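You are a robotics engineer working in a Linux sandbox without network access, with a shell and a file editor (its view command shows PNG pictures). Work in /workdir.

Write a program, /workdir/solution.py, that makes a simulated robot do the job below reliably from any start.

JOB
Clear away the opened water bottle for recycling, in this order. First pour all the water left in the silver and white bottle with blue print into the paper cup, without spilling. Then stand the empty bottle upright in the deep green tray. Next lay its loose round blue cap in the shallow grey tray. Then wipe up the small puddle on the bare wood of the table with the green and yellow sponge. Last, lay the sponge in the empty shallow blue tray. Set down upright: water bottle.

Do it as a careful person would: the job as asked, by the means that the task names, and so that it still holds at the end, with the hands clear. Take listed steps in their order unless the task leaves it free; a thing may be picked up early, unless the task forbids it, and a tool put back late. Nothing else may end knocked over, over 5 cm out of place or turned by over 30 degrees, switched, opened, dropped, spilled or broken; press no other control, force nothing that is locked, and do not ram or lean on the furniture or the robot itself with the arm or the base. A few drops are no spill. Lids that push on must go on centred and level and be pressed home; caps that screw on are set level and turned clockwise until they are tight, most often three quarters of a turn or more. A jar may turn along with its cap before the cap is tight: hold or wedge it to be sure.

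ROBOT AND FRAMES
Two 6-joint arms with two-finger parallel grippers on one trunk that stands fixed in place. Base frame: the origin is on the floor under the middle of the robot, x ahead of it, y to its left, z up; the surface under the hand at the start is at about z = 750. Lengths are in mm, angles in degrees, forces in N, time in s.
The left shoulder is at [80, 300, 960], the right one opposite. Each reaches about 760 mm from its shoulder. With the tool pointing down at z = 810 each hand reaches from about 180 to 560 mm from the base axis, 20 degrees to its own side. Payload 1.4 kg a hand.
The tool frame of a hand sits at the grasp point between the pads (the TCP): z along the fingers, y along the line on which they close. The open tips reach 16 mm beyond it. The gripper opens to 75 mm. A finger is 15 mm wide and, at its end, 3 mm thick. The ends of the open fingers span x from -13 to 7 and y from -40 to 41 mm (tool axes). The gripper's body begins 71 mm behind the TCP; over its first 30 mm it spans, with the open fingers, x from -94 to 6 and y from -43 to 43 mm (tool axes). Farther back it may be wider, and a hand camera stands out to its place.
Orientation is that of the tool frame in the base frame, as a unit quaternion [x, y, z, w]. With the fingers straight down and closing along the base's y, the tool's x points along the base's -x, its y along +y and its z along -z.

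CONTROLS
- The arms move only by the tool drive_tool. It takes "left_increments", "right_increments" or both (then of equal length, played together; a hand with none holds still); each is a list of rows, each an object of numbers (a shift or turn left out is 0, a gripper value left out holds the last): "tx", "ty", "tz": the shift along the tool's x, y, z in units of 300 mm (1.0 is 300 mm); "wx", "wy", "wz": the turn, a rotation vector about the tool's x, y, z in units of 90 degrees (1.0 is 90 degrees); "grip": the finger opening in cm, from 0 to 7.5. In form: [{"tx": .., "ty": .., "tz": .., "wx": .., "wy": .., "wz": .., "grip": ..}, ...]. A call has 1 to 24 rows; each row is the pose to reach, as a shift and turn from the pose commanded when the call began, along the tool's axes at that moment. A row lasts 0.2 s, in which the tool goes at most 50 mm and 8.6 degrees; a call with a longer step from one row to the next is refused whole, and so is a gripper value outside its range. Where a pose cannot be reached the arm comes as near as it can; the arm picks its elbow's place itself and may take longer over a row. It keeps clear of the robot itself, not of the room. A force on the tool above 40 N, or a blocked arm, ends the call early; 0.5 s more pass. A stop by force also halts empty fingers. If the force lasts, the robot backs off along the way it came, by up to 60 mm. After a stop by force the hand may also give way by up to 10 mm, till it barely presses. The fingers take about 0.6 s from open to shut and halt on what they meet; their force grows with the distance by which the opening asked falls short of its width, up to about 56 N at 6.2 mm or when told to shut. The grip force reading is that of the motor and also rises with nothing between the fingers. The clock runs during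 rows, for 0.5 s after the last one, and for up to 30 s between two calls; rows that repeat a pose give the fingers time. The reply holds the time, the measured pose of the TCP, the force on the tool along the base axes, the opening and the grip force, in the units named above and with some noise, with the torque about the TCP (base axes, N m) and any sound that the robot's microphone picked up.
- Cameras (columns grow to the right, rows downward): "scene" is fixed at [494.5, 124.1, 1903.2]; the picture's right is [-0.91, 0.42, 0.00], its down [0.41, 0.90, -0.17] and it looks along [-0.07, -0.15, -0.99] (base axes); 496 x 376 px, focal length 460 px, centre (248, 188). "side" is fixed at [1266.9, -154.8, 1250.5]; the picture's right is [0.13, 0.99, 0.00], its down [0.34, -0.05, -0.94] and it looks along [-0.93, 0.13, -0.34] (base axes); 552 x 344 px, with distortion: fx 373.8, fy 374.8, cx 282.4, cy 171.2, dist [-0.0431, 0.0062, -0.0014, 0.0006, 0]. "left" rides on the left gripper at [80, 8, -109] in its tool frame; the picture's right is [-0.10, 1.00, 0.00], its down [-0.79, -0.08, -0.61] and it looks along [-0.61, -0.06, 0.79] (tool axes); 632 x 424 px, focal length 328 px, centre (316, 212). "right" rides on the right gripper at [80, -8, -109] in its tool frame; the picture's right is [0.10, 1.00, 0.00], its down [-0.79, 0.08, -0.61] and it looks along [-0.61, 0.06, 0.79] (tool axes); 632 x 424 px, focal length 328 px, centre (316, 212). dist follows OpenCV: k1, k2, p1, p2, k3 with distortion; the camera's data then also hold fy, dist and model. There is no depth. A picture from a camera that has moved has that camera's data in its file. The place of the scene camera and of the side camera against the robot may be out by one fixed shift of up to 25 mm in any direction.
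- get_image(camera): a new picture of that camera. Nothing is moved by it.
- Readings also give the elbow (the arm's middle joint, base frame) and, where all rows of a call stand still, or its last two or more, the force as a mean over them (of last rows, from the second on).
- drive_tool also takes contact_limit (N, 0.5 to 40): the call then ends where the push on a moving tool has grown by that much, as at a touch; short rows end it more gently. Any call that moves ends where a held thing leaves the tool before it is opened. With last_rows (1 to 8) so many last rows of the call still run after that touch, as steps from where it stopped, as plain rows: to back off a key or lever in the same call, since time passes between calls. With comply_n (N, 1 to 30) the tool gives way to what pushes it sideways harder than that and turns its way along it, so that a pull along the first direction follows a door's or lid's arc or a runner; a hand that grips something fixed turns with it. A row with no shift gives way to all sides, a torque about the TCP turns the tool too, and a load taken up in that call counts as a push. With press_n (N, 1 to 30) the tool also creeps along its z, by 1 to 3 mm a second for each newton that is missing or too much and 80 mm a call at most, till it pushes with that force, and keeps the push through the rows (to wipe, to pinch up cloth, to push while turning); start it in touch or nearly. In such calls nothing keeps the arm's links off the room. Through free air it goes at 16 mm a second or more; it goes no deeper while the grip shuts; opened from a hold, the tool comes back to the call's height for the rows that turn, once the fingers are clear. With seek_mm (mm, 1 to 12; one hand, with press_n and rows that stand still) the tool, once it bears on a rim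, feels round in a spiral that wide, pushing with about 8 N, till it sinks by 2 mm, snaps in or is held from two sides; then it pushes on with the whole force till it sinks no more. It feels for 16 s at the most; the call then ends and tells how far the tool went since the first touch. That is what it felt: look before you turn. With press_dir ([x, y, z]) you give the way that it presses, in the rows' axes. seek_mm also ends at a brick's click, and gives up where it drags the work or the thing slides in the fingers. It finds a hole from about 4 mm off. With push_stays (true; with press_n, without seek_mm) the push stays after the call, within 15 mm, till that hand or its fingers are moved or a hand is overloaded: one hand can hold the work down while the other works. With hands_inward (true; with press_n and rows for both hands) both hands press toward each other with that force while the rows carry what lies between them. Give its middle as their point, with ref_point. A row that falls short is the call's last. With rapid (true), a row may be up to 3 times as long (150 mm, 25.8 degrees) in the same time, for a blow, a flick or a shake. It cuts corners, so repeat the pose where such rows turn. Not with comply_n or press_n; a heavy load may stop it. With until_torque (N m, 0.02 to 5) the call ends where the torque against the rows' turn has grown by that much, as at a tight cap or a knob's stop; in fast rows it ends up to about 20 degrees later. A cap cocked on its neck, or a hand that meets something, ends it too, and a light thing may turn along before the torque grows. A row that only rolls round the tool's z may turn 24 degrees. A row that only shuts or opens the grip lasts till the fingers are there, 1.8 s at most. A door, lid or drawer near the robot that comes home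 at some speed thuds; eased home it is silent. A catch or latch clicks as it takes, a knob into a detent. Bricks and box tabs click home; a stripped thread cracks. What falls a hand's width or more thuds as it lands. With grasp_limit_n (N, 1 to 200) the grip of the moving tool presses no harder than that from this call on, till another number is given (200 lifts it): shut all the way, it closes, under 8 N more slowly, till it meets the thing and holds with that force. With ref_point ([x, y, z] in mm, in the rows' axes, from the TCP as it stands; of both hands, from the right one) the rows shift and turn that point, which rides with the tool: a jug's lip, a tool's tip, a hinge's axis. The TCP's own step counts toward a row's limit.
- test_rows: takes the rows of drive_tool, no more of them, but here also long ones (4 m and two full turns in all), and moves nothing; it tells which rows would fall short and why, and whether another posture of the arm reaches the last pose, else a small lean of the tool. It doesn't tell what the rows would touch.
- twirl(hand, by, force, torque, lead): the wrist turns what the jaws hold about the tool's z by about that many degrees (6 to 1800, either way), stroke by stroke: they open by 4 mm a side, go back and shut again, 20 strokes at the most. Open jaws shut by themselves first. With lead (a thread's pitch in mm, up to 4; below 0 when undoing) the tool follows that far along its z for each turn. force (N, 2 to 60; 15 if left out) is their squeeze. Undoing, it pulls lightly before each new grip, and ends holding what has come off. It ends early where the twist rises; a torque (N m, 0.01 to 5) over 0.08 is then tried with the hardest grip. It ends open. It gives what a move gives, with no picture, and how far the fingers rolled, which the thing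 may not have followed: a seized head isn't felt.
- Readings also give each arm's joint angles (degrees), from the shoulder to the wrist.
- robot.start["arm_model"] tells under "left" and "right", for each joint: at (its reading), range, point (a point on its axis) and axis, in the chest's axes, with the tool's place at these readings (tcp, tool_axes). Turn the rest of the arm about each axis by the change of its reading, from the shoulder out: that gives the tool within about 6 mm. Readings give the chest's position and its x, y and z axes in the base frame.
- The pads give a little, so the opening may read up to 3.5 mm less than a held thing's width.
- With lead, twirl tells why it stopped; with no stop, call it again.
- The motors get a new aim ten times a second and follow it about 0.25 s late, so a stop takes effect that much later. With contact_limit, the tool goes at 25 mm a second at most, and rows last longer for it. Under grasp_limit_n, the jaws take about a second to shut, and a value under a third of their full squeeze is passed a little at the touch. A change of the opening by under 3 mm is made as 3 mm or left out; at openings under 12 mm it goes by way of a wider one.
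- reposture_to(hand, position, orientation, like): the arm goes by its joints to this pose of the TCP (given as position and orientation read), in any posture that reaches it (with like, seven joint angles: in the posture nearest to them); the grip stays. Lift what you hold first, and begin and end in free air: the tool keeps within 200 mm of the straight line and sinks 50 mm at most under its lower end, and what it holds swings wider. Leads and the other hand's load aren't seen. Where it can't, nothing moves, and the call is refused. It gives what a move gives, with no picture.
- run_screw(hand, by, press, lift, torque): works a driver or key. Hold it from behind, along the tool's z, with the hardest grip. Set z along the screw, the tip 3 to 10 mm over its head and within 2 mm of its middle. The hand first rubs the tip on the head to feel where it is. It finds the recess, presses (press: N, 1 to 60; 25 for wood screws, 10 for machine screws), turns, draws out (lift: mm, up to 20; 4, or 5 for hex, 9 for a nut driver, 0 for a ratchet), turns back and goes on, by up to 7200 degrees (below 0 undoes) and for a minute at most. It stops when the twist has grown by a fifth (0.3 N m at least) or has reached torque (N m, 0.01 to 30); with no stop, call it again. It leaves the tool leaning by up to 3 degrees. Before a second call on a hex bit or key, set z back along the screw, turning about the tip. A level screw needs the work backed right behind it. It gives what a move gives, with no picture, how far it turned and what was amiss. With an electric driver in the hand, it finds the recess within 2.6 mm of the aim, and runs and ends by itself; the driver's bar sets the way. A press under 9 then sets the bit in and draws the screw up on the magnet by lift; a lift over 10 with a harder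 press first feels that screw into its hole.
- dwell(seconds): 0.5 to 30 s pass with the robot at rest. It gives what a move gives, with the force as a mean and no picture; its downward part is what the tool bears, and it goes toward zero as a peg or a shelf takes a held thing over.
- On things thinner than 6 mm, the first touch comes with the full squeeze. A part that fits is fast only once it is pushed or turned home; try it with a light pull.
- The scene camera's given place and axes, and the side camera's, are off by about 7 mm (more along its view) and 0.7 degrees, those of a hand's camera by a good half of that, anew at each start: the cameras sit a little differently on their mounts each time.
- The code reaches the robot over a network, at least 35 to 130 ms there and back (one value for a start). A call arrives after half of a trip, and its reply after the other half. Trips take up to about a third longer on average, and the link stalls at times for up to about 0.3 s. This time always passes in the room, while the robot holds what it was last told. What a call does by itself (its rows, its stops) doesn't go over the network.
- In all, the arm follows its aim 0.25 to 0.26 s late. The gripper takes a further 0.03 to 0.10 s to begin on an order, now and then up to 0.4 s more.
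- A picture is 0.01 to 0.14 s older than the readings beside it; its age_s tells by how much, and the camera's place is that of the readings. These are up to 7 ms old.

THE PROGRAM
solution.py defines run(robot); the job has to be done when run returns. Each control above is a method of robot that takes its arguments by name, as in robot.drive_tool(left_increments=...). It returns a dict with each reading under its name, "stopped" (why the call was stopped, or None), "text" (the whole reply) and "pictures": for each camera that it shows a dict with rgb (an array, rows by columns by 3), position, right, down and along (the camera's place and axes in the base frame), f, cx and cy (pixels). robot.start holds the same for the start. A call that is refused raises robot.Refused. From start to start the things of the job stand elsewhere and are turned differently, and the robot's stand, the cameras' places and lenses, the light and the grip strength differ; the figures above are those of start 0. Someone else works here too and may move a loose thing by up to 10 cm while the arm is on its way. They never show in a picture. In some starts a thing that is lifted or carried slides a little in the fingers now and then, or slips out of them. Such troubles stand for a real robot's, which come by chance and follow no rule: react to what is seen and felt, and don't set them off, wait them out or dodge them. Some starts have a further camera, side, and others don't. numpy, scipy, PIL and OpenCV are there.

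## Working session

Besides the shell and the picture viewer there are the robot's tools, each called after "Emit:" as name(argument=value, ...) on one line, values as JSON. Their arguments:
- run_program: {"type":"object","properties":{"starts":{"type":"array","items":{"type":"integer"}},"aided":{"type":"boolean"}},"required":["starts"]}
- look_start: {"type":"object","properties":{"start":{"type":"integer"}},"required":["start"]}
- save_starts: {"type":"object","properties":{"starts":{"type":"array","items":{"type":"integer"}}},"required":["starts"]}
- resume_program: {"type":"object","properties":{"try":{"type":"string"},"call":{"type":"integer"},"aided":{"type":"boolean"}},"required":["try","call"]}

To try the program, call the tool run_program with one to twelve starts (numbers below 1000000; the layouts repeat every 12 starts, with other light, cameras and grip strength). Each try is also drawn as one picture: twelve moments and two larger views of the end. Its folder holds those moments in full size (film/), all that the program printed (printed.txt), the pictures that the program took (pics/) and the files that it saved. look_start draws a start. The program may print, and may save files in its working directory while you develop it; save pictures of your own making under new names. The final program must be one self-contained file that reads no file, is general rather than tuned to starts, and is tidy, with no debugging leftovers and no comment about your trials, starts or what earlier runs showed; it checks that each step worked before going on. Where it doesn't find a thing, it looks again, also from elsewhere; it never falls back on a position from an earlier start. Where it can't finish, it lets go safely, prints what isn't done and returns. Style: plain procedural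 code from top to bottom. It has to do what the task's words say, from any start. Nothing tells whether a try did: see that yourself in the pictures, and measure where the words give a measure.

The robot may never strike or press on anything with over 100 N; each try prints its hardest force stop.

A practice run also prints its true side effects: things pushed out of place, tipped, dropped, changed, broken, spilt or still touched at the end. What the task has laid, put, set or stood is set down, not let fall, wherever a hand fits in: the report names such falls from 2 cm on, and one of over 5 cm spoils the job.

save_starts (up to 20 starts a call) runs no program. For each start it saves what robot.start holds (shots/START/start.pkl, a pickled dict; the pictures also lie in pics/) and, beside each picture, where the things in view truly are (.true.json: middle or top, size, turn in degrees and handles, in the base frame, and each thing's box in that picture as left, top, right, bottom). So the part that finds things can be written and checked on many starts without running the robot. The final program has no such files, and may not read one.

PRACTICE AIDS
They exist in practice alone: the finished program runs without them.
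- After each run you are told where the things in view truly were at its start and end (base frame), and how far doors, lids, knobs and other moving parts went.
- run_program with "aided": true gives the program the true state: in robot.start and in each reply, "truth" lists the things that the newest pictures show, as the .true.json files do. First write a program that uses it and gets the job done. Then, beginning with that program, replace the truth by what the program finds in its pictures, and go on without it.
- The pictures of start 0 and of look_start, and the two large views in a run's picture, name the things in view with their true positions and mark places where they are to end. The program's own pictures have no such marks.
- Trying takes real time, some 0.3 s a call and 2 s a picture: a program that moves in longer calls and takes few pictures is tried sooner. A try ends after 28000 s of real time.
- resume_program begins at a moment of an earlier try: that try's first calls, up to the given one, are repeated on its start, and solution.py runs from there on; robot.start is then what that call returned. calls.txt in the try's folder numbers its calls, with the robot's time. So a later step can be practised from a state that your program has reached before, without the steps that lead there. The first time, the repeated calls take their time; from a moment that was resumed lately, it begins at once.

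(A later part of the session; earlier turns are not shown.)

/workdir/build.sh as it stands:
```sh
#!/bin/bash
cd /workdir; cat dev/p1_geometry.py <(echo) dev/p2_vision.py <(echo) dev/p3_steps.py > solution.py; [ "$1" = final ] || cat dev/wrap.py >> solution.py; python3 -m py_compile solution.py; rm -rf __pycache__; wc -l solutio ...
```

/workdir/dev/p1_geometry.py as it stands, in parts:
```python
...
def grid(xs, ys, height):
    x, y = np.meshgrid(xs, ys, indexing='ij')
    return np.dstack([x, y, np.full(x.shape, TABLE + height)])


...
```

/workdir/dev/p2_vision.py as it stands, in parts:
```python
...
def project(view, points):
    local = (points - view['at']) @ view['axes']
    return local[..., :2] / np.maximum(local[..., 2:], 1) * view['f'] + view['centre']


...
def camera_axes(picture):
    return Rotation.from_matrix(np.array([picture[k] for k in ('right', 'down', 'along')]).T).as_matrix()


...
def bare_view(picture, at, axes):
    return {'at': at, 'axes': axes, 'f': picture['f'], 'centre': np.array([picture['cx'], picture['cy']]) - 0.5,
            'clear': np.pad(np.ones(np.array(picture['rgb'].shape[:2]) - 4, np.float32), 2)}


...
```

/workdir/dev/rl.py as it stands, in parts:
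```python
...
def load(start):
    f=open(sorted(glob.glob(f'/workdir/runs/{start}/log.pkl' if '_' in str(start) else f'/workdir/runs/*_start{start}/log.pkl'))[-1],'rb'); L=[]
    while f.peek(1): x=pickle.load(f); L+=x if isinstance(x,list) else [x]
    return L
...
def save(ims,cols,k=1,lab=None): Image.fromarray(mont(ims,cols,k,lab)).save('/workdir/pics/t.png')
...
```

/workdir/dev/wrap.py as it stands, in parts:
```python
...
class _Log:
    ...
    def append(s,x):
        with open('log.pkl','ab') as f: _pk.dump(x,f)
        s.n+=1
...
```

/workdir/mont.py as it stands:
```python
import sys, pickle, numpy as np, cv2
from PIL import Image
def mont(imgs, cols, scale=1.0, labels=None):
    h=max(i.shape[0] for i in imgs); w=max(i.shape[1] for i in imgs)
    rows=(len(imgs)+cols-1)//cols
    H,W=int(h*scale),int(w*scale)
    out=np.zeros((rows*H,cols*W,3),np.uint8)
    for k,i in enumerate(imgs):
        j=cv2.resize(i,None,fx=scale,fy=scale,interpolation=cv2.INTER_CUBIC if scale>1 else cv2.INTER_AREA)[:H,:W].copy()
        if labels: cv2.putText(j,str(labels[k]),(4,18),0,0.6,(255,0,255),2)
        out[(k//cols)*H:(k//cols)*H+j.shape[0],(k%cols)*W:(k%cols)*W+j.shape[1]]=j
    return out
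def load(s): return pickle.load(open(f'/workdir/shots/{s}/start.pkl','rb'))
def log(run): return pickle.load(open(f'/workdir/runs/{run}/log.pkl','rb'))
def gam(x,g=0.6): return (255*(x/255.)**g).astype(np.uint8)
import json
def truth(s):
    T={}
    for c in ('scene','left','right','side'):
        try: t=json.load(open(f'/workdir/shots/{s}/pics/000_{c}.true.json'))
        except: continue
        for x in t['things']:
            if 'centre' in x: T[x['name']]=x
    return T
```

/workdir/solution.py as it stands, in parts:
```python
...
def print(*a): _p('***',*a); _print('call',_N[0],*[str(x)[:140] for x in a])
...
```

```bash
cd /workdir; ./build.sh final; awk 'length>120' solution.py | wc -l; grep -n "open(\|pickle\|truth\|import\|print(" solution.py; ./py - <<'E'
import ast,re
s=open('/workdir/solution.py').read(); t=ast.parse(s)
defs=[n.name for n in t.body if isinstance(n,ast.FunctionDef)]+[x.id for n in t.body if isinstance(n,ast.Assign) for g in n.targets for x in ast.walk(g) if isinstance(x,ast.Name)]
print('unused:',[d for d in defs if len(re.findall(r'\b'+d+r'\b',s))<2])
E
```

```text
1448 solution.py
0
6:import cv2
7:import numpy as np
8:from scipy.spatial.transform import Rotation
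1425:            print(f'{step.__name__}: {trouble}')
1446:        print('Not done:', ', '.join(step.__name__ for step in steps))
1448:        print('All done.')
unused: []
```

Emit:
run_program(starts=[700,701,702,703,704,705,706,707,708,709,710,711])

```text
start 700: the program ran to its end; ended at 371 s after 288 calls; force stops 0; side effects: none; picture: runs/025_start700/film.png
truly, at the start (base frame, mm): water can middle [513.0, 222.0, 840.0], turned -108.0 degrees; paper cup middle [526.0, 63.0, 806.0], turned 114.0 degrees; green dice tray top [453.0, 364.0, 752.0], turned 87.0 degrees; water can cap middle [410.0, 0.0, 758.0], turned -90.0 degrees; grey plate tray top [587.0, -300.0, 752.0], turned 3.0 degrees; sponge middle [407.0, -127.0, 766.0]; blue card tray top [443.0, -319.0, 752.0], turned -73.0 degrees; blue card tray middle [443.0, -319.0, 755.0], turned -163.0 degrees; green dice tray middle [453.0, 364.0, 764.0], turned -3.0 degrees; grey plate tray middle [587.0, -300.0, 756.0], turned -87.0 degrees; white charging plug middle [711.0, -335.0, 754.0], turned 90.0 degrees; chip card reader middle [700.0, -416.0, 771.0], turned -180.0 degrees; spray bottle trigger middle [410.0, -638.0, 975.0], turned to -0.0 degrees (shut 0.0, open 20.0); rubber stamp middle [660.0, -530.0, 790.0], turned -90.0 degrees; laminated guide board middle [707.0, 430.0, 752.0], turned 180.0 degrees; round power plug middle [710.0, -135.0, 755.0], turned 90.0 degrees
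truly, at the end (base frame, mm): water can middle [454.0, 364.0, 842.0], turned -120.0 degrees; paper cup middle [526.0, 63.0, 806.0], turned 114.0 degrees; green dice tray top [453.0, 364.0, 752.0], turned 87.0 degrees; water can cap middle [590.0, -298.0, 760.0], turned -150.0 degrees; grey plate tray top [587.0, -300.0, 752.0], turned 3.0 degrees; sponge middle [445.0, -324.0, 768.0]; blue card tray top [444.0, -323.0, 752.0], turned -73.0 degrees; spray bottle trigger middle [410.0, -638.0, 975.0], turned to -0.0 degrees (shut 0.0, open 20.0); spray bottle middle [410.0, -675.0, 885.0], turned -90.0 degrees; green dice tray middle [453.0, 364.0, 764.0], turned -3.0 degrees; blue card tray middle [444.0, -323.0, 755.0], turned -163.0 degrees
truly, parts that move: spray bottle trigger turns from 0 (shut) to 20 (open) degrees: -0 at the start, -0 to -0 on the way, -0 at the end; touchscreen wallet side button slides from 0 (shut) to 0 (open) mm: -0 at the start, -0 to -0 on the way, -0 at the end; cased miner fan turns from 0 (shut) to 360 (open) degrees: 0 at the start, 0 to 0 on the way, 0 at the end
All done.

start 701: the program ran to its end; ended at 362 s after 290 calls; force stops 0; side effects: none; picture: runs/025_start701/film.png
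truly, at the start (base frame, mm): water can middle [421.0, 177.0, 840.0], turned -29.0 degrees; paper cup middle [553.0, -1.0, 806.0], turned 1.0 degrees; green dice tray top [438.0, 396.0, 752.0], turned 45.0 degrees; water can cap middle [410.0, -50.0, 758.0], turned -90.0 degrees; grey plate tray top [600.0, -264.0, 752.0], turned 96.0 degrees; sponge middle [454.0, -245.0, 766.0]; blue card tray top [557.0, -401.0, 752.0], turned 88.0 degrees; green dice tray middle [438.0, 396.0, 764.0], turned -45.0 degrees; blue card tray middle [557.0, -401.0, 755.0], turned -2.0 degrees; grey plate tray middle [600.0, -264.0, 756.0], turned 6.0 degrees; laminated guide board middle [707.0, 380.0, 752.0], turned 180.0 degrees; white charging plug middle [711.0, -385.0, 754.0], turned 90.0 degrees; round power plug middle [710.0, -185.0, 755.0], turned 90.0 degrees; chip card reader middle [700.0, -466.0, 771.0], turned -180.0 degrees; spray bottle trigger middle [410.0, -688.0, 975.0], turned to -0.0 degrees (shut 0.0, open 20.0); rubber stamp middle [660.0, -580.0, 790.0], turned -90.0 degrees
truly, at the end (base frame, mm): water can middle [441.0, 392.0, 842.0], turned 61.0 degrees; paper cup middle [553.0, -1.0, 806.0], turned 1.0 degrees; green dice tray top [438.0, 396.0, 752.0], turned 45.0 degrees; water can cap middle [600.0, -263.0, 760.0], turned -94.0 degrees; grey plate tray top [600.0, -264.0, 752.0], turned 96.0 degrees; sponge middle [557.0, -404.0, 768.0]; blue card tray top [557.0, -406.0, 752.0], turned 89.0 degrees; spray bottle trigger middle [410.0, -688.0, 975.0], turned to -0.0 degrees (shut 0.0, open 20.0); green dice tray middle [438.0, 396.0, 764.0], turned -45.0 degrees; spray bottle middle [410.0, -725.0, 885.0], turned -90.0 degrees
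truly, parts that move: spray bottle trigger turns from 0 (shut) to 20 (open) degrees: -0 at the start, -0 to -0 on the way, -0 at the end; cased miner fan turns from 0 (shut) to 360 (open) degrees: 0 at the start, 0 to 0 on the way, 0 at the end
All done.

start 702: the program ran to its end; ended at 354 s after 286 calls; force stops 0; side effects: none; picture: runs/025_start702/film.png
truly, at the start (base frame, mm): water can middle [449.0, 90.0, 840.0], turned 64.0 degrees; paper cup middle [599.0, 23.0, 806.0], turned -50.0 degrees; green dice tray top [456.0, 302.0, 752.0], turned -177.0 degrees; water can cap middle [410.0, -100.0, 758.0], turned -90.0 degrees; grey plate tray top [594.0, -363.0, 752.0], turned 100.0 degrees; sponge middle [445.0, -260.0, 766.0]; blue card tray top [446.0, -433.0, 752.0], turned -144.0 degrees; green dice tray middle [456.0, 302.0, 764.0], turned 93.0 degrees; blue card tray middle [446.0, -433.0, 755.0], turned 127.0 degrees; grey plate tray middle [594.0, -363.0, 756.0], turned 10.0 degrees; laminated guide board middle [707.0, 330.0, 752.0], turned 180.0 degrees; round power plug middle [710.0, -235.0, 755.0], turned 90.0 degrees; white charging plug middle [711.0, -435.0, 754.0], turned 90.0 degrees; black touchscreen wallet middle [716.0, -137.0, 756.0], turned -169.0 degrees; chip card reader middle [700.0, -516.0, 771.0], turned -180.0 degrees; orange opening pick middle [727.0, -104.0, 751.0], turned 176.0 degrees
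truly, at the end (base frame, mm): water can middle [452.0, 297.0, 842.0], turned 101.0 degrees; paper cup middle [599.0, 23.0, 806.0], turned -50.0 degrees; green dice tray top [456.0, 302.0, 752.0], turned -177.0 degrees; water can cap middle [598.0, -364.0, 760.0], turned -126.0 degrees; grey plate tray top [594.0, -363.0, 752.0], turned 100.0 degrees; sponge middle [448.0, -430.0, 768.0]; blue card tray top [449.0, -431.0, 752.0], turned -144.0 degrees; spray bottle trigger middle [410.0, -738.0, 975.0], turned to -0.0 degrees (shut 0.0, open 20.0); blue card tray middle [449.0, -431.0, 755.0], turned 126.0 degrees; spray bottle middle [410.0, -775.0, 885.0], turned -90.0 degrees; green dice tray middle [456.0, 302.0, 764.0], turned 93.0 degrees
truly, parts that move: spray bottle trigger turns from 0 (shut) to 20 (open) degrees: -0 at the start, -0 to -0 on the way, -0 at the end; touchscreen wallet side button slides from 0 (shut) to 0 (open) mm: -0 at the start, -0 to -0 on the way, -0 at the end; cased miner fan turns from 0 (shut) to 360 (open) degrees: 0 at the start, 0 to 0 on the way, 0 at the end; centre punch tip slides from 0 (shut) to 12 (open) mm: -0 at the start, -0 to -0 on the way, -0 at the end
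All done.

start 703: the program ran to its end; ended at 353 s after 271 calls; force stops 0; side effects: none; picture: runs/025_start703/film.png
truly, at the start (base frame, mm): water can middle [420.0, 127.0, 840.0], turned 170.0 degrees; paper cup middle [450.0, 21.0, 806.0], turned 162.0 degrees; green dice tray top [411.0, 397.0, 752.0], turned 131.0 degrees; water can cap middle [360.0, -50.0, 758.0], turned -90.0 degrees; grey plate tray top [540.0, -250.0, 752.0], turned 0.0 degrees; sponge middle [340.0, -156.0, 766.0]; blue card tray top [495.0, -380.0, 752.0], turned -178.0 degrees; green dice tray middle [411.0, 397.0, 764.0], turned 41.0 degrees; blue card tray middle [495.0, -380.0, 755.0], turned 92.0 degrees; grey plate tray middle [540.0, -250.0, 756.0], turned -90.0 degrees; white charging plug middle [661.0, -385.0, 754.0], turned 90.0 degrees; laminated guide board middle [657.0, 380.0, 752.0], turned 180.0 degrees; round power plug middle [660.0, -185.0, 755.0], turned 90.0 degrees; chip card reader middle [650.0, -466.0, 771.0], turned -180.0 degrees; touchscreen wallet side button middle [631.0, -57.0, 757.0], slid to -0.0 (shut 0.0, open 0.0); rubber stamp middle [610.0, -580.0, 790.0], turned -90.0 degrees
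truly, at the end (base frame, mm): water can middle [411.0, 395.0, 842.0], turned -79.0 degrees; paper cup middle [450.0, 21.0, 806.0], turned 162.0 degrees; green dice tray top [411.0, 397.0, 752.0], turned 131.0 degrees; water can cap middle [540.0, -250.0, 760.0], turned -127.0 degrees; grey plate tray top [540.0, -250.0, 752.0], turned 0.0 degrees; sponge middle [496.0, -379.0, 768.0]; blue card tray top [495.0, -380.0, 752.0], turned -178.0 degrees; spray bottle trigger middle [360.0, -688.0, 975.0], turned to -0.0 degrees (shut 0.0, open 20.0); green dice tray middle [411.0, 397.0, 764.0], turned 41.0 degrees; spray bottle middle [360.0, -725.0, 885.0], turned -90.0 degrees; blue card tray middle [495.0, -380.0, 755.0], turned 92.0 degrees
truly, parts that move: touchscreen wallet side button slides from 0 (shut) to 0 (open) mm: -0 at the start, -0 to -0 on the way, -0 at the end; spray bottle trigger turns from 0 (shut) to 20 (open) degrees: -0 at the start, -0 to -0 on the way, -0 at the end; cased miner fan turns from 0 (shut) to 360 (open) degrees: 0 at the start, 0 to 0 on the way, 0 at the end
All done.

start 704: the program ran to its end; ended at 359 s after 298 calls; force stops 0; side effects: none; picture: runs/025_start704/film.png
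truly, at the start (base frame, mm): water can middle [482.0, 174.0, 840.0], turned 135.0 degrees; paper cup middle [545.0, 53.0, 806.0], turned 20.0 degrees; green dice tray top [534.0, 339.0, 752.0], turned -91.0 degrees; water can cap middle [410.0, 0.0, 758.0], turned -90.0 degrees; grey plate tray top [546.0, -197.0, 752.0], turned 11.0 degrees; sponge middle [384.0, -151.0, 766.0]; blue card tray top [448.0, -356.0, 752.0], turned -91.0 degrees; blue card tray middle [448.0, -356.0, 755.0], turned 179.0 degrees; green dice tray middle [534.0, 339.0, 764.0], turned 179.0 degrees; grey plate tray middle [546.0, -197.0, 756.0], turned -79.0 degrees; white charging plug middle [711.0, -335.0, 754.0], turned 90.0 degrees; chip card reader middle [700.0, -416.0, 771.0], turned -180.0 degrees; spray bottle trigger middle [410.0, -638.0, 975.0], turned to -0.0 degrees (shut 0.0, open 20.0); rubber stamp middle [660.0, -530.0, 790.0], turned -90.0 degrees; laminated guide board middle [707.0, 430.0, 752.0], turned 180.0 degrees; spray bottle middle [410.0, -675.0, 885.0], turned -90.0 degrees
truly, at the end (base frame, mm): water can middle [533.0, 333.0, 842.0], turned 157.0 degrees; paper cup middle [545.0, 53.0, 806.0], turned 20.0 degrees; green dice tray top [534.0, 339.0, 752.0], turned -91.0 degrees; water can cap middle [549.0, -197.0, 760.0], turned -110.0 degrees; grey plate tray top [546.0, -197.0, 752.0], turned 11.0 degrees; sponge middle [447.0, -359.0, 768.0]; blue card tray top [448.0, -359.0, 752.0], turned -90.0 degrees; spray bottle trigger middle [410.0, -638.0, 975.0], turned to -0.0 degrees (shut 0.0, open 20.0); spray bottle middle [410.0, -675.0, 885.0], turned -90.0 degrees; blue card tray middle [448.0, -359.0, 755.0], turned 180.0 degrees
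truly, parts that move: spray bottle trigger turns from 0 (shut) to 20 (open) degrees: -0 at the start, -0 to -0 on the way, -0 at the end; cased miner fan turns from 0 (shut) to 360 (open) degrees: 0 at the start, 0 to 0 on the way, 0 at the end
All done.

start 705: the program ran to its end; ended at 379 s after 301 calls; force stops 0; side effects: none; picture: runs/025_start705/film.png
truly, at the start (base frame, mm): water can middle [530.0, 165.0, 840.0], turned 99.0 degrees; paper cup middle [489.0, 0.0, 806.0], turned -21.0 degrees; green dice tray top [465.0, 326.0, 752.0], turned 26.0 degrees; water can cap middle [360.0, -50.0, 758.0], turned -90.0 degrees; grey plate tray top [542.0, -282.0, 752.0], turned -91.0 degrees; sponge middle [382.0, -209.0, 766.0]; blue card tray top [400.0, -425.0, 752.0], turned 105.0 degrees; green dice tray middle [465.0, 326.0, 764.0], turned -64.0 degrees; blue card tray middle [400.0, -425.0, 755.0], turned 15.0 degrees; grey plate tray middle [542.0, -282.0, 756.0], turned 179.0 degrees; laminated guide board middle [657.0, 380.0, 752.0], turned 180.0 degrees; white charging plug middle [661.0, -385.0, 754.0], turned 90.0 degrees; round power plug middle [660.0, -185.0, 755.0], turned 90.0 degrees; chip card reader middle [650.0, -466.0, 771.0], turned -180.0 degrees; touchscreen wallet side button middle [631.0, -57.0, 757.0], slid to -0.0 (shut 0.0, open 0.0); rubber stamp middle [610.0, -580.0, 790.0], turned -90.0 degrees
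truly, at the end (base frame, mm): water can middle [467.0, 321.0, 842.0], turned 129.0 degrees; paper cup middle [489.0, 0.0, 806.0], turned -21.0 degrees; green dice tray top [465.0, 326.0, 752.0], turned 26.0 degrees; water can cap middle [546.0, -282.0, 760.0], turned -129.0 degrees; grey plate tray top [542.0, -282.0, 752.0], turned -91.0 degrees; sponge middle [401.0, -429.0, 768.0]; blue card tray top [401.0, -430.0, 752.0], turned 105.0 degrees; spray bottle trigger middle [360.0, -688.0, 975.0], turned to -0.0 degrees (shut 0.0, open 20.0); blue card tray middle [401.0, -430.0, 755.0], turned 15.0 degrees; spray bottle middle [360.0, -725.0, 885.0], turned -90.0 degrees; green dice tray middle [465.0, 326.0, 764.0], turned -64.0 degrees
truly, parts that move: touchscreen wallet side button slides from 0 (shut) to 0 (open) mm: -0 at the start, -0 to -0 on the way, -0 at the end; spray bottle trigger turns from 0 (shut) to 20 (open) degrees: -0 at the start, -0 to -0 on the way, -0 at the end; cased miner fan turns from 0 (shut) to 360 (open) degrees: 0 at the start, 0 to 0 on the way, 0 at the end
All done.

start 706: the program ran to its end; ended at 396 s after 312 calls; force stops 0; side effects: none; picture: runs/025_start706/film.png
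truly, at the start (base frame, mm): water can middle [555.0, 178.0, 840.0], turned 90.0 degrees; paper cup middle [499.0, 67.0, 806.0], turned -18.0 degrees; green dice tray top [439.0, 357.0, 752.0], turned 99.0 degrees; water can cap middle [410.0, 0.0, 758.0], turned -90.0 degrees; grey plate tray top [590.0, -200.0, 752.0], turned 0.0 degrees; sponge middle [405.0, -127.0, 766.0]; blue card tray top [449.0, -270.0, 752.0], turned 68.0 degrees; blue card tray middle [449.0, -270.0, 755.0], turned -22.0 degrees; green dice tray middle [439.0, 357.0, 764.0], turned 9.0 degrees; grey plate tray middle [590.0, -200.0, 756.0], turned -90.0 degrees; white charging plug middle [711.0, -335.0, 754.0], turned 90.0 degrees; chip card reader middle [700.0, -416.0, 771.0], turned -180.0 degrees; spray bottle trigger middle [410.0, -638.0, 975.0], turned to -0.0 degrees (shut 0.0, open 20.0); rubber stamp middle [660.0, -530.0, 790.0], turned -90.0 degrees; laminated guide board middle [707.0, 430.0, 752.0], turned 180.0 degrees; spray bottle middle [410.0, -675.0, 885.0], turned -90.0 degrees
truly, at the end (base frame, mm): water can middle [440.0, 352.0, 842.0], turned 143.0 degrees; paper cup middle [499.0, 67.0, 806.0], turned -18.0 degrees; green dice tray top [439.0, 357.0, 752.0], turned 99.0 degrees; water can cap middle [592.0, -201.0, 760.0], turned -121.0 degrees; grey plate tray top [590.0, -200.0, 752.0], turned 0.0 degrees; sponge middle [450.0, -267.0, 768.0]; blue card tray top [450.0, -269.0, 752.0], turned 68.0 degrees; spray bottle trigger middle [410.0, -638.0, 975.0], turned to -0.0 degrees (shut 0.0, open 20.0); spray bottle middle [410.0, -675.0, 885.0], turned -90.0 degrees; green dice tray middle [439.0, 357.0, 764.0], turned 9.0 degrees; blue card tray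 middle [450.0, -269.0, 755.0], turned -22.0 degrees
truly, parts that move: spray bottle trigger turns from 0 (shut) to 20 (open) degrees: -0 at the start, -0 to -0 on the way, -0 at the end; touchscreen wallet side button slides from 0 (shut) to 0 (open) mm: -0 at the start, -0 to -0 on the way, -0 at the end; cased miner fan turns from 0 (shut) to 360 (open) degrees: 0 at the start, 0 to 0 on the way, 0 at the end
All done.

start 707: the program ran to its end; ended at 334 s after 272 calls; force stops 0; side effects: none; picture: runs/025_start707/film.png
truly, at the start (base frame, mm): water can middle [546.0, 230.0, 840.0], turned -78.0 degrees; paper cup middle [511.0, 108.0, 806.0], turned 11.0 degrees; green dice tray top [419.0, 439.0, 752.0], turned -137.0 degrees; water can cap middle [360.0, 0.0, 758.0], turned -90.0 degrees; grey plate tray top [548.0, -220.0, 752.0], turned 2.0 degrees; sponge middle [354.0, -125.0, 766.0]; blue card tray top [385.0, -329.0, 752.0], turned -169.0 degrees; blue card tray middle [385.0, -329.0, 755.0], turned 102.0 degrees; green dice tray middle [419.0, 439.0, 764.0], turned 133.0 degrees; grey plate tray middle [548.0, -220.0, 756.0], turned -88.0 degrees; white charging plug middle [661.0, -335.0, 754.0], turned 90.0 degrees; chip card reader middle [650.0, -416.0, 771.0], turned -180.0 degrees; laminated guide board middle [657.0, 430.0, 752.0], turned 180.0 degrees; rubber stamp middle [610.0, -530.0, 790.0], turned -90.0 degrees; round power plug middle [660.0, -135.0, 755.0], turned 90.0 degrees; spray bottle middle [360.0, -675.0, 885.0], turned -90.0 degrees
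truly, at the end (base frame, mm): water can middle [417.0, 436.0, 842.0], turned -9.0 degrees; paper cup middle [511.0, 108.0, 806.0], turned 11.0 degrees; green dice tray top [419.0, 439.0, 752.0], turned -137.0 degrees; water can cap middle [548.0, -222.0, 760.0], turned -144.0 degrees; grey plate tray top [548.0, -220.0, 752.0], turned 2.0 degrees; sponge middle [387.0, -327.0, 768.0]; blue card tray top [385.0, -329.0, 752.0], turned -168.0 degrees; spray bottle trigger middle [360.0, -638.0, 975.0], turned to -0.0 degrees (shut 0.0, open 20.0); spray bottle middle [360.0, -675.0, 885.0], turned -90.0 degrees; green dice tray middle [419.0, 439.0, 764.0], turned 133.0 degrees; blue card tray middle [385.0, -329.0, 755.0], turned 102.0 degrees
truly, parts that move: spray bottle trigger turns from 0 (shut) to 20 (open) degrees: -0 at the start, -0 to -0 on the way, -0 at the end; cased miner fan turns from 0 (shut) to 360 (open) degrees: 0 at the start, 0 to 0 on the way, 0 at the end
All done.

start 708: the program ran to its end; ended at 395 s after 304 calls; force stops 0; side effects: none; picture: runs/025_start708/film.png
truly, at the start (base frame, mm): water can middle [579.0, 146.0, 840.0], turned -147.0 degrees; paper cup middle [475.0, 46.0, 806.0], turned -175.0 degrees; green dice tray top [531.0, 292.0, 752.0], turned -11.0 degrees; water can cap middle [410.0, -100.0, 758.0], turned -90.0 degrees; grey plate tray top [599.0, -306.0, 752.0], turned -94.0 degrees; sponge middle [390.0, -242.0, 766.0]; blue card tray top [421.0, -358.0, 752.0], turned 177.0 degrees; blue card tray middle [421.0, -358.0, 755.0], turned 87.0 degrees; green dice tray middle [531.0, 292.0, 764.0], turned -101.0 degrees; grey plate tray middle [599.0, -306.0, 756.0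], turned 176.0 degrees; round power plug middle [710.0, -235.0, 755.0], turned 90.0 degrees; laminated guide board middle [707.0, 330.0, 752.0], turned 180.0 degrees; touchscreen wallet side button middle [681.0, -107.0, 757.0], slid to -0.0 (shut 0.0, open 0.0); white charging plug middle [711.0, -435.0, 754.0], turned 90.0 degrees; black touchscreen wallet middle [716.0, -137.0, 756.0], turned -169.0 degrees; chip card reader middle [700.0, -516.0, 771.0], turned -180.0 degrees
truly, at the end (base frame, mm): water can middle [528.0, 287.0, 842.0], turned -132.0 degrees; paper cup middle [475.0, 46.0, 806.0], turned -175.0 degrees; green dice tray top [531.0, 292.0, 752.0], turned -11.0 degrees; water can cap middle [600.0, -306.0, 760.0], turned -119.0 degrees; grey plate tray top [599.0, -306.0, 752.0], turned -94.0 degrees; sponge middle [424.0, -357.0, 768.0]; blue card tray top [425.0, -358.0, 752.0], turned 177.0 degrees; spray bottle trigger middle [410.0, -738.0, 975.0], turned to -0.0 degrees (shut 0.0, open 20.0); blue card tray middle [425.0, -358.0, 755.0], turned 87.0 degrees; spray bottle middle [410.0, -775.0, 885.0], turned -90.0 degrees
truly, parts that move: touchscreen wallet side button slides from 0 (shut) to 0 (open) mm: -0 at the start, -0 to -0 on the way, -0 at the end; spray bottle trigger turns from 0 (shut) to 20 (open) degrees: -0 at the start, -0 to -0 on the way, -0 at the end; cased miner fan turns from 0 (shut) to 360 (open) degrees: 0 at the start, 0 to 0 on the way, 0 at the end; centre punch tip slides from 0 (shut) to 12 (open) mm: -0 at the start, -0 to -0 on the way, -0 at the end
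All done.

start 709: the program ran to its end; ended at 346 s after 281 calls; force stops 0; side effects: none; picture: runs/025_start709/film.png
truly, at the start (base frame, mm): water can middle [443.0, 144.0, 840.0], turned 125.0 degrees; paper cup middle [579.0, 118.0, 806.0], turned -88.0 degrees; green dice tray top [485.0, 362.0, 752.0], turned -92.0 degrees; water can cap middle [410.0, 0.0, 758.0], turned -90.0 degrees; grey plate tray top [596.0, -233.0, 752.0], turned 97.0 degrees; sponge middle [393.0, -96.0, 766.0]; blue card tray top [464.0, -269.0, 752.0], turned -126.0 degrees; blue card tray middle [464.0, -269.0, 755.0], turned 144.0 degrees; green dice tray middle [485.0, 362.0, 764.0], turned 178.0 degrees; grey plate tray middle [596.0, -233.0, 756.0], turned 7.0 degrees; white charging plug middle [711.0, -335.0, 754.0], turned 90.0 degrees; chip card reader middle [700.0, -416.0, 771.0], turned -180.0 degrees; laminated guide board middle [707.0, 430.0, 752.0], turned 180.0 degrees; rubber stamp middle [660.0, -530.0, 790.0], turned -90.0 degrees; round power plug middle [710.0, -135.0, 755.0], turned 90.0 degrees; spray bottle middle [410.0, -675.0, 885.0], turned -90.0 degrees
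truly, at the end (base frame, mm): water can middle [488.0, 357.0, 842.0], turned 137.0 degrees; paper cup middle [579.0, 118.0, 806.0], turned -88.0 degrees; green dice tray top [485.0, 362.0, 752.0], turned -92.0 degrees; water can cap middle [596.0, -234.0, 760.0], turned -133.0 degrees; grey plate tray top [596.0, -233.0, 752.0], turned 97.0 degrees; sponge middle [465.0, -266.0, 768.0]; blue card tray top [466.0, -267.0, 752.0], turned -126.0 degrees; spray bottle middle [410.0, -675.0, 885.0], turned -90.0 degrees; green dice tray middle [485.0, 362.0, 764.0], turned 178.0 degrees
truly, parts that move: touchscreen wallet side button slides from 0 (shut) to 0 (open) mm: -0 at the start, -0 to -0 on the way, -0 at the end; cased miner fan turns from 0 (shut) to 360 (open) degrees: 0 at the start, 0 to 0 on the way, 0 at the end; spray bottle trigger turns from 0 (shut) to 20 (open) degrees: -0 at the start, -0 to -0 on the way, -0 at the end
All done.

start 710: the program ran to its end; ended at 354 s after 278 calls; force stops 0; side effects: none; picture: runs/025_start710/film.png
truly, at the start (base frame, mm): water can middle [547.0, 147.0, 840.0], turned 50.0 degrees; paper cup middle [507.0, -10.0, 806.0], turned 90.0 degrees; green dice tray top [447.0, 283.0, 752.0], turned 178.0 degrees; water can cap middle [360.0, -50.0, 758.0], turned -90.0 degrees; grey plate tray top [540.0, -250.0, 752.0], turned 0.0 degrees; sponge middle [374.0, -151.0, 766.0]; blue card tray top [379.0, -327.0, 752.0], turned -88.0 degrees; blue card tray middle [379.0, -327.0, 755.0], turned -178.0 degrees; green dice tray middle [447.0, 283.0, 764.0], turned 88.0 degrees; grey plate tray middle [540.0, -250.0, 756.0], turned -90.0 degrees; laminated guide board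 middle [657.0, 380.0, 752.0], turned 180.0 degrees; white charging plug middle [661.0, -385.0, 754.0], turned 90.0 degrees; round power plug middle [660.0, -185.0, 755.0], turned 90.0 degrees; chip card reader middle [650.0, -466.0, 771.0], turned -180.0 degrees; touchscreen wallet side button middle [631.0, -57.0, 757.0], slid to -0.0 (shut 0.0, open 0.0); rubber stamp middle [610.0, -580.0, 790.0], turned -90.0 degrees
truly, at the end (base frame, mm): water can middle [450.0, 282.0, 842.0], turned 66.0 degrees; paper cup middle [507.0, -10.0, 806.0], turned 91.0 degrees; water can cap middle [541.0, -248.0, 760.0], turned -94.0 degrees; grey plate tray top [540.0, -250.0, 752.0], turned 0.0 degrees; sponge middle [378.0, -332.0, 768.0]; blue card tray top [378.0, -331.0, 752.0], turned -88.0 degrees; spray bottle trigger middle [360.0, -688.0, 975.0], turned to -0.0 degrees (shut 0.0, open 20.0); spray bottle middle [360.0, -725.0, 885.0], turned -90.0 degrees; blue card tray middle [378.0, -331.0, 755.0], turned -178.0 degrees; green dice tray middle [447.0, 283.0, 764.0], turned 88.0 degrees
truly, parts that move: touchscreen wallet side button slides from 0 (shut) to 0 (open) mm: -0 at the start, -0 to -0 on the way, -0 at the end; spray bottle trigger turns from 0 (shut) to 20 (open) degrees: -0 at the start, -0 to -0 on the way, -0 at the end; cased miner fan turns from 0 (shut) to 360 (open) degrees: 0 at the start, 0 to 0 on the way, 0 at the end
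All done.

start 711: the program ran to its end; ended at 348 s after 275 calls; force stops 0; side effects: none; picture: runs/025_start711/film.png
truly, at the start (base frame, mm): water can middle [442.0, 3.0, 840.0], turned -13.0 degrees; paper cup middle [594.0, -19.0, 806.0], turned 27.0 degrees; green dice tray top [459.0, 250.0, 752.0], turned -83.0 degrees; water can cap middle [410.0, -100.0, 758.0], turned -90.0 degrees; grey plate tray top [590.0, -300.0, 752.0], turned 0.0 degrees; sponge middle [430.0, -201.0, 766.0]; blue card tray top [416.0, -355.0, 752.0], turned 10.0 degrees; blue card tray middle [416.0, -355.0, 755.0], turned -80.0 degrees; green dice tray middle [459.0, 250.0, 764.0], turned -173.0 degrees; grey plate tray middle [590.0, -300.0, 756.0], turned -90.0 degrees; laminated guide board middle [707.0, 330.0, 752.0], turned 180.0 degrees; round power plug middle [710.0, -235.0, 755.0], turned 90.0 degrees; white charging plug middle [711.0, -435.0, 754.0], turned 90.0 degrees; black touchscreen wallet middle [716.0, -137.0, 756.0], turned -169.0 degrees; chip card reader middle [700.0, -516.0, 771.0], turned -180.0 degrees; orange opening pick middle [727.0, -104.0, 751.0], turned 176.0 degrees
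truly, at the end (base frame, mm): water can middle [457.0, 243.0, 842.0], turned 46.0 degrees; paper cup middle [594.0, -19.0, 806.0], turned 27.0 degrees; green dice tray top [459.0, 250.0, 752.0], turned -83.0 degrees; water can cap middle [588.0, -301.0, 760.0], turned -49.0 degrees; grey plate tray top [590.0, -300.0, 752.0], turned 0.0 degrees; sponge middle [418.0, -353.0, 768.0]; blue card tray top [420.0, -355.0, 752.0], turned 10.0 degrees; spray bottle trigger middle [410.0, -738.0, 975.0], turned to -0.0 degrees (shut 0.0, open 20.0); blue card tray middle [420.0, -355.0, 755.0], turned -80.0 degrees; spray bottle middle [410.0, -775.0, 885.0], turned -90.0 degrees
truly, parts that move: spray bottle trigger turns from 0 (shut) to 20 (open) degrees: -0 at the start, -0 to -0 on the way, -0 at the end; cased miner fan turns from 0 (shut) to 360 (open) degrees: 0 at the start, 0 to 0 on the way, 0 at the end
All done.
```

```bash
cd /workdir; ls runs/025_start700/pics | head -8; ls runs/025_start700/pics | tail -4; cat > dev/tfin.py <<'E'
from rl import *
import json,os
def flat(p):
    c=json.load(open(p[:-4]+'.json')); rgb=np.array(Image.open(p).convert('RGB'))
    c=c.get('camera',c) if isinstance(c.get('camera'),dict) else c
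    pic={**c,'rgb':rgb}; v=bare_view(pic,np.array(c['position']),camera_axes(pic))
    g=grid(np.arange(690,370,-1.0),np.arange(190,-220,-1.0),0)
    return cv2.remap(rgb,*project(v,g).astype(np.float32).transpose(2,0,1),cv2.INTER_CUBIC)
ims=[];lab=[]
for d in sys.argv[1:]:
    ps=sorted(glob.glob(d+'/pics/*scene.png'),key=lambda p:int(os.path.basename(p).split('_')[0]))
    ps=[p for p in ps if int(os.path.basename(p).split('_')[0])>3]
    for p,t in ((ps[0],'before'),(ps[-1],'after')): ims.append(flat(p)); lab.append(d[-3:]+' '+t)
save(ims,4,0.9,lab)
E
rm -f pics/t.png; ./py dev/tfin.py runs/025_start70[0-5]; cp pics/t.png pics/t1.png; ./py dev/tfin.py runs/025_start70[6-9] runs/025_start71*; cp pics/t.png pics/t2.png
```

```text
000_left.json
000_left.png
000_right.json
000_right.png
000_scene.json
000_scene.png
000_side.json
000_side.png
318_scene.json
318_scene.png
319_scene.json
319_scene.png
```

View /workdir/pics/t1.png

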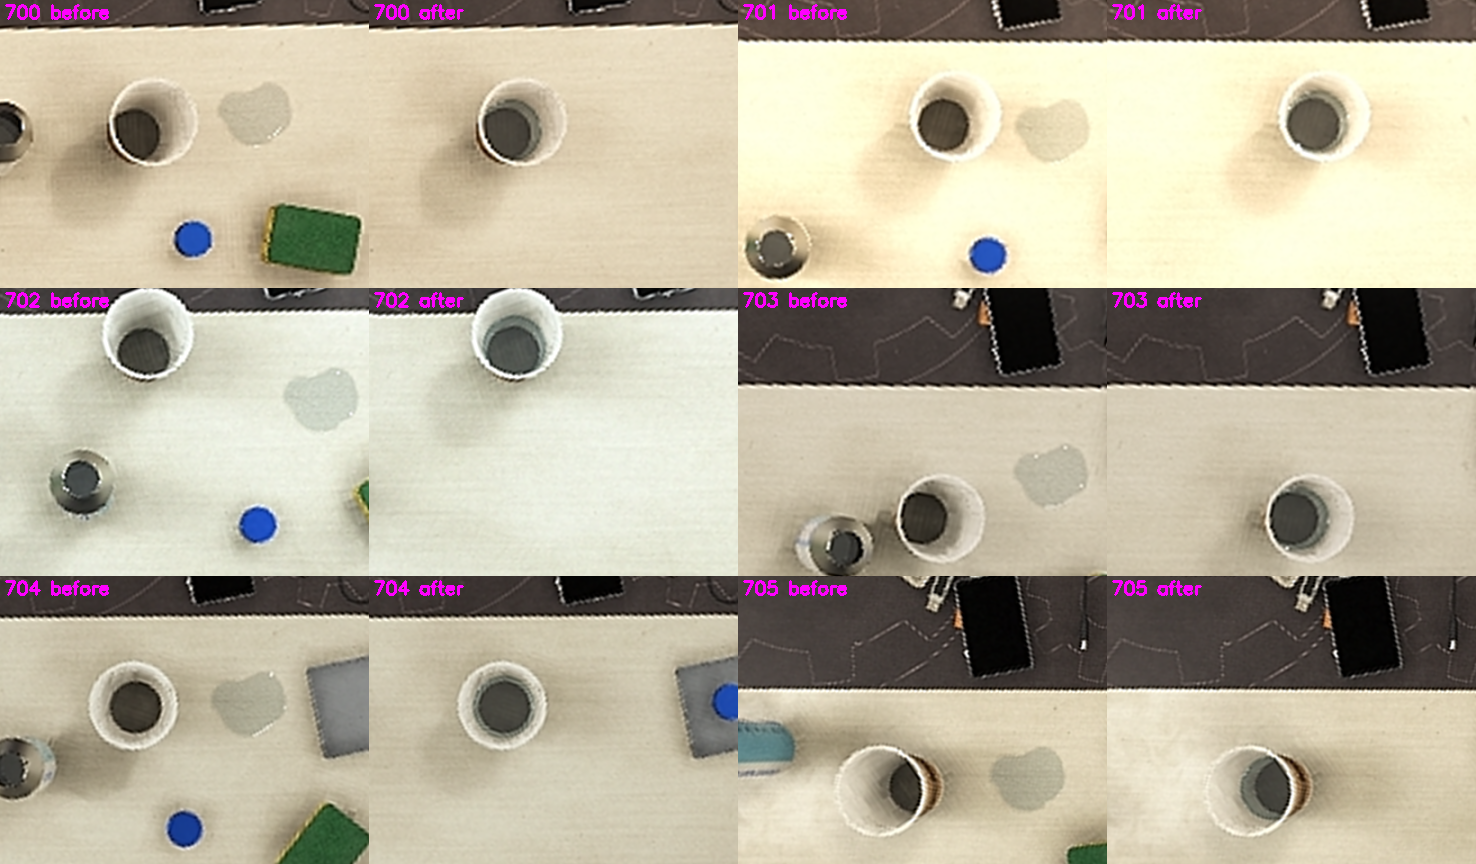

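View /workdir/pics/t2.png

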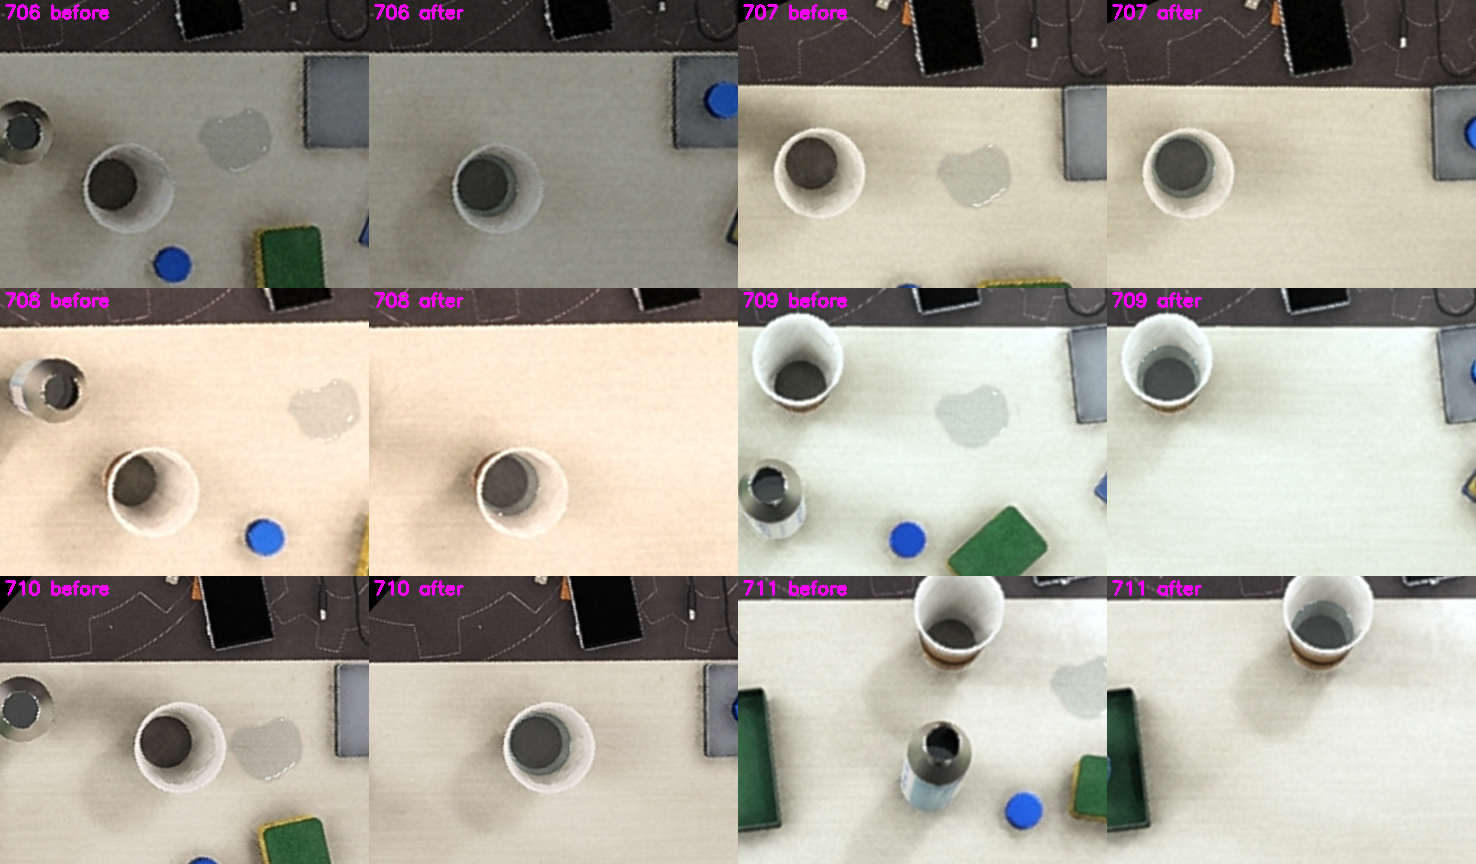

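```bash
cd /workdir; sed -i 's/np.arange(190,-220,-1.0)/np.arange(170,-270,-1.0)/' dev/tfin.py; rm -f pics/t.png; ./py dev/tfin.py runs/025_start711; md5sum solution.py runs/025_start700/solution.py
```

```text
81dac8e61d587c60f1a0f09176e77d08  solution.py
81dac8e61d587c60f1a0f09176e77d08  runs/025_start700/solution.py
```

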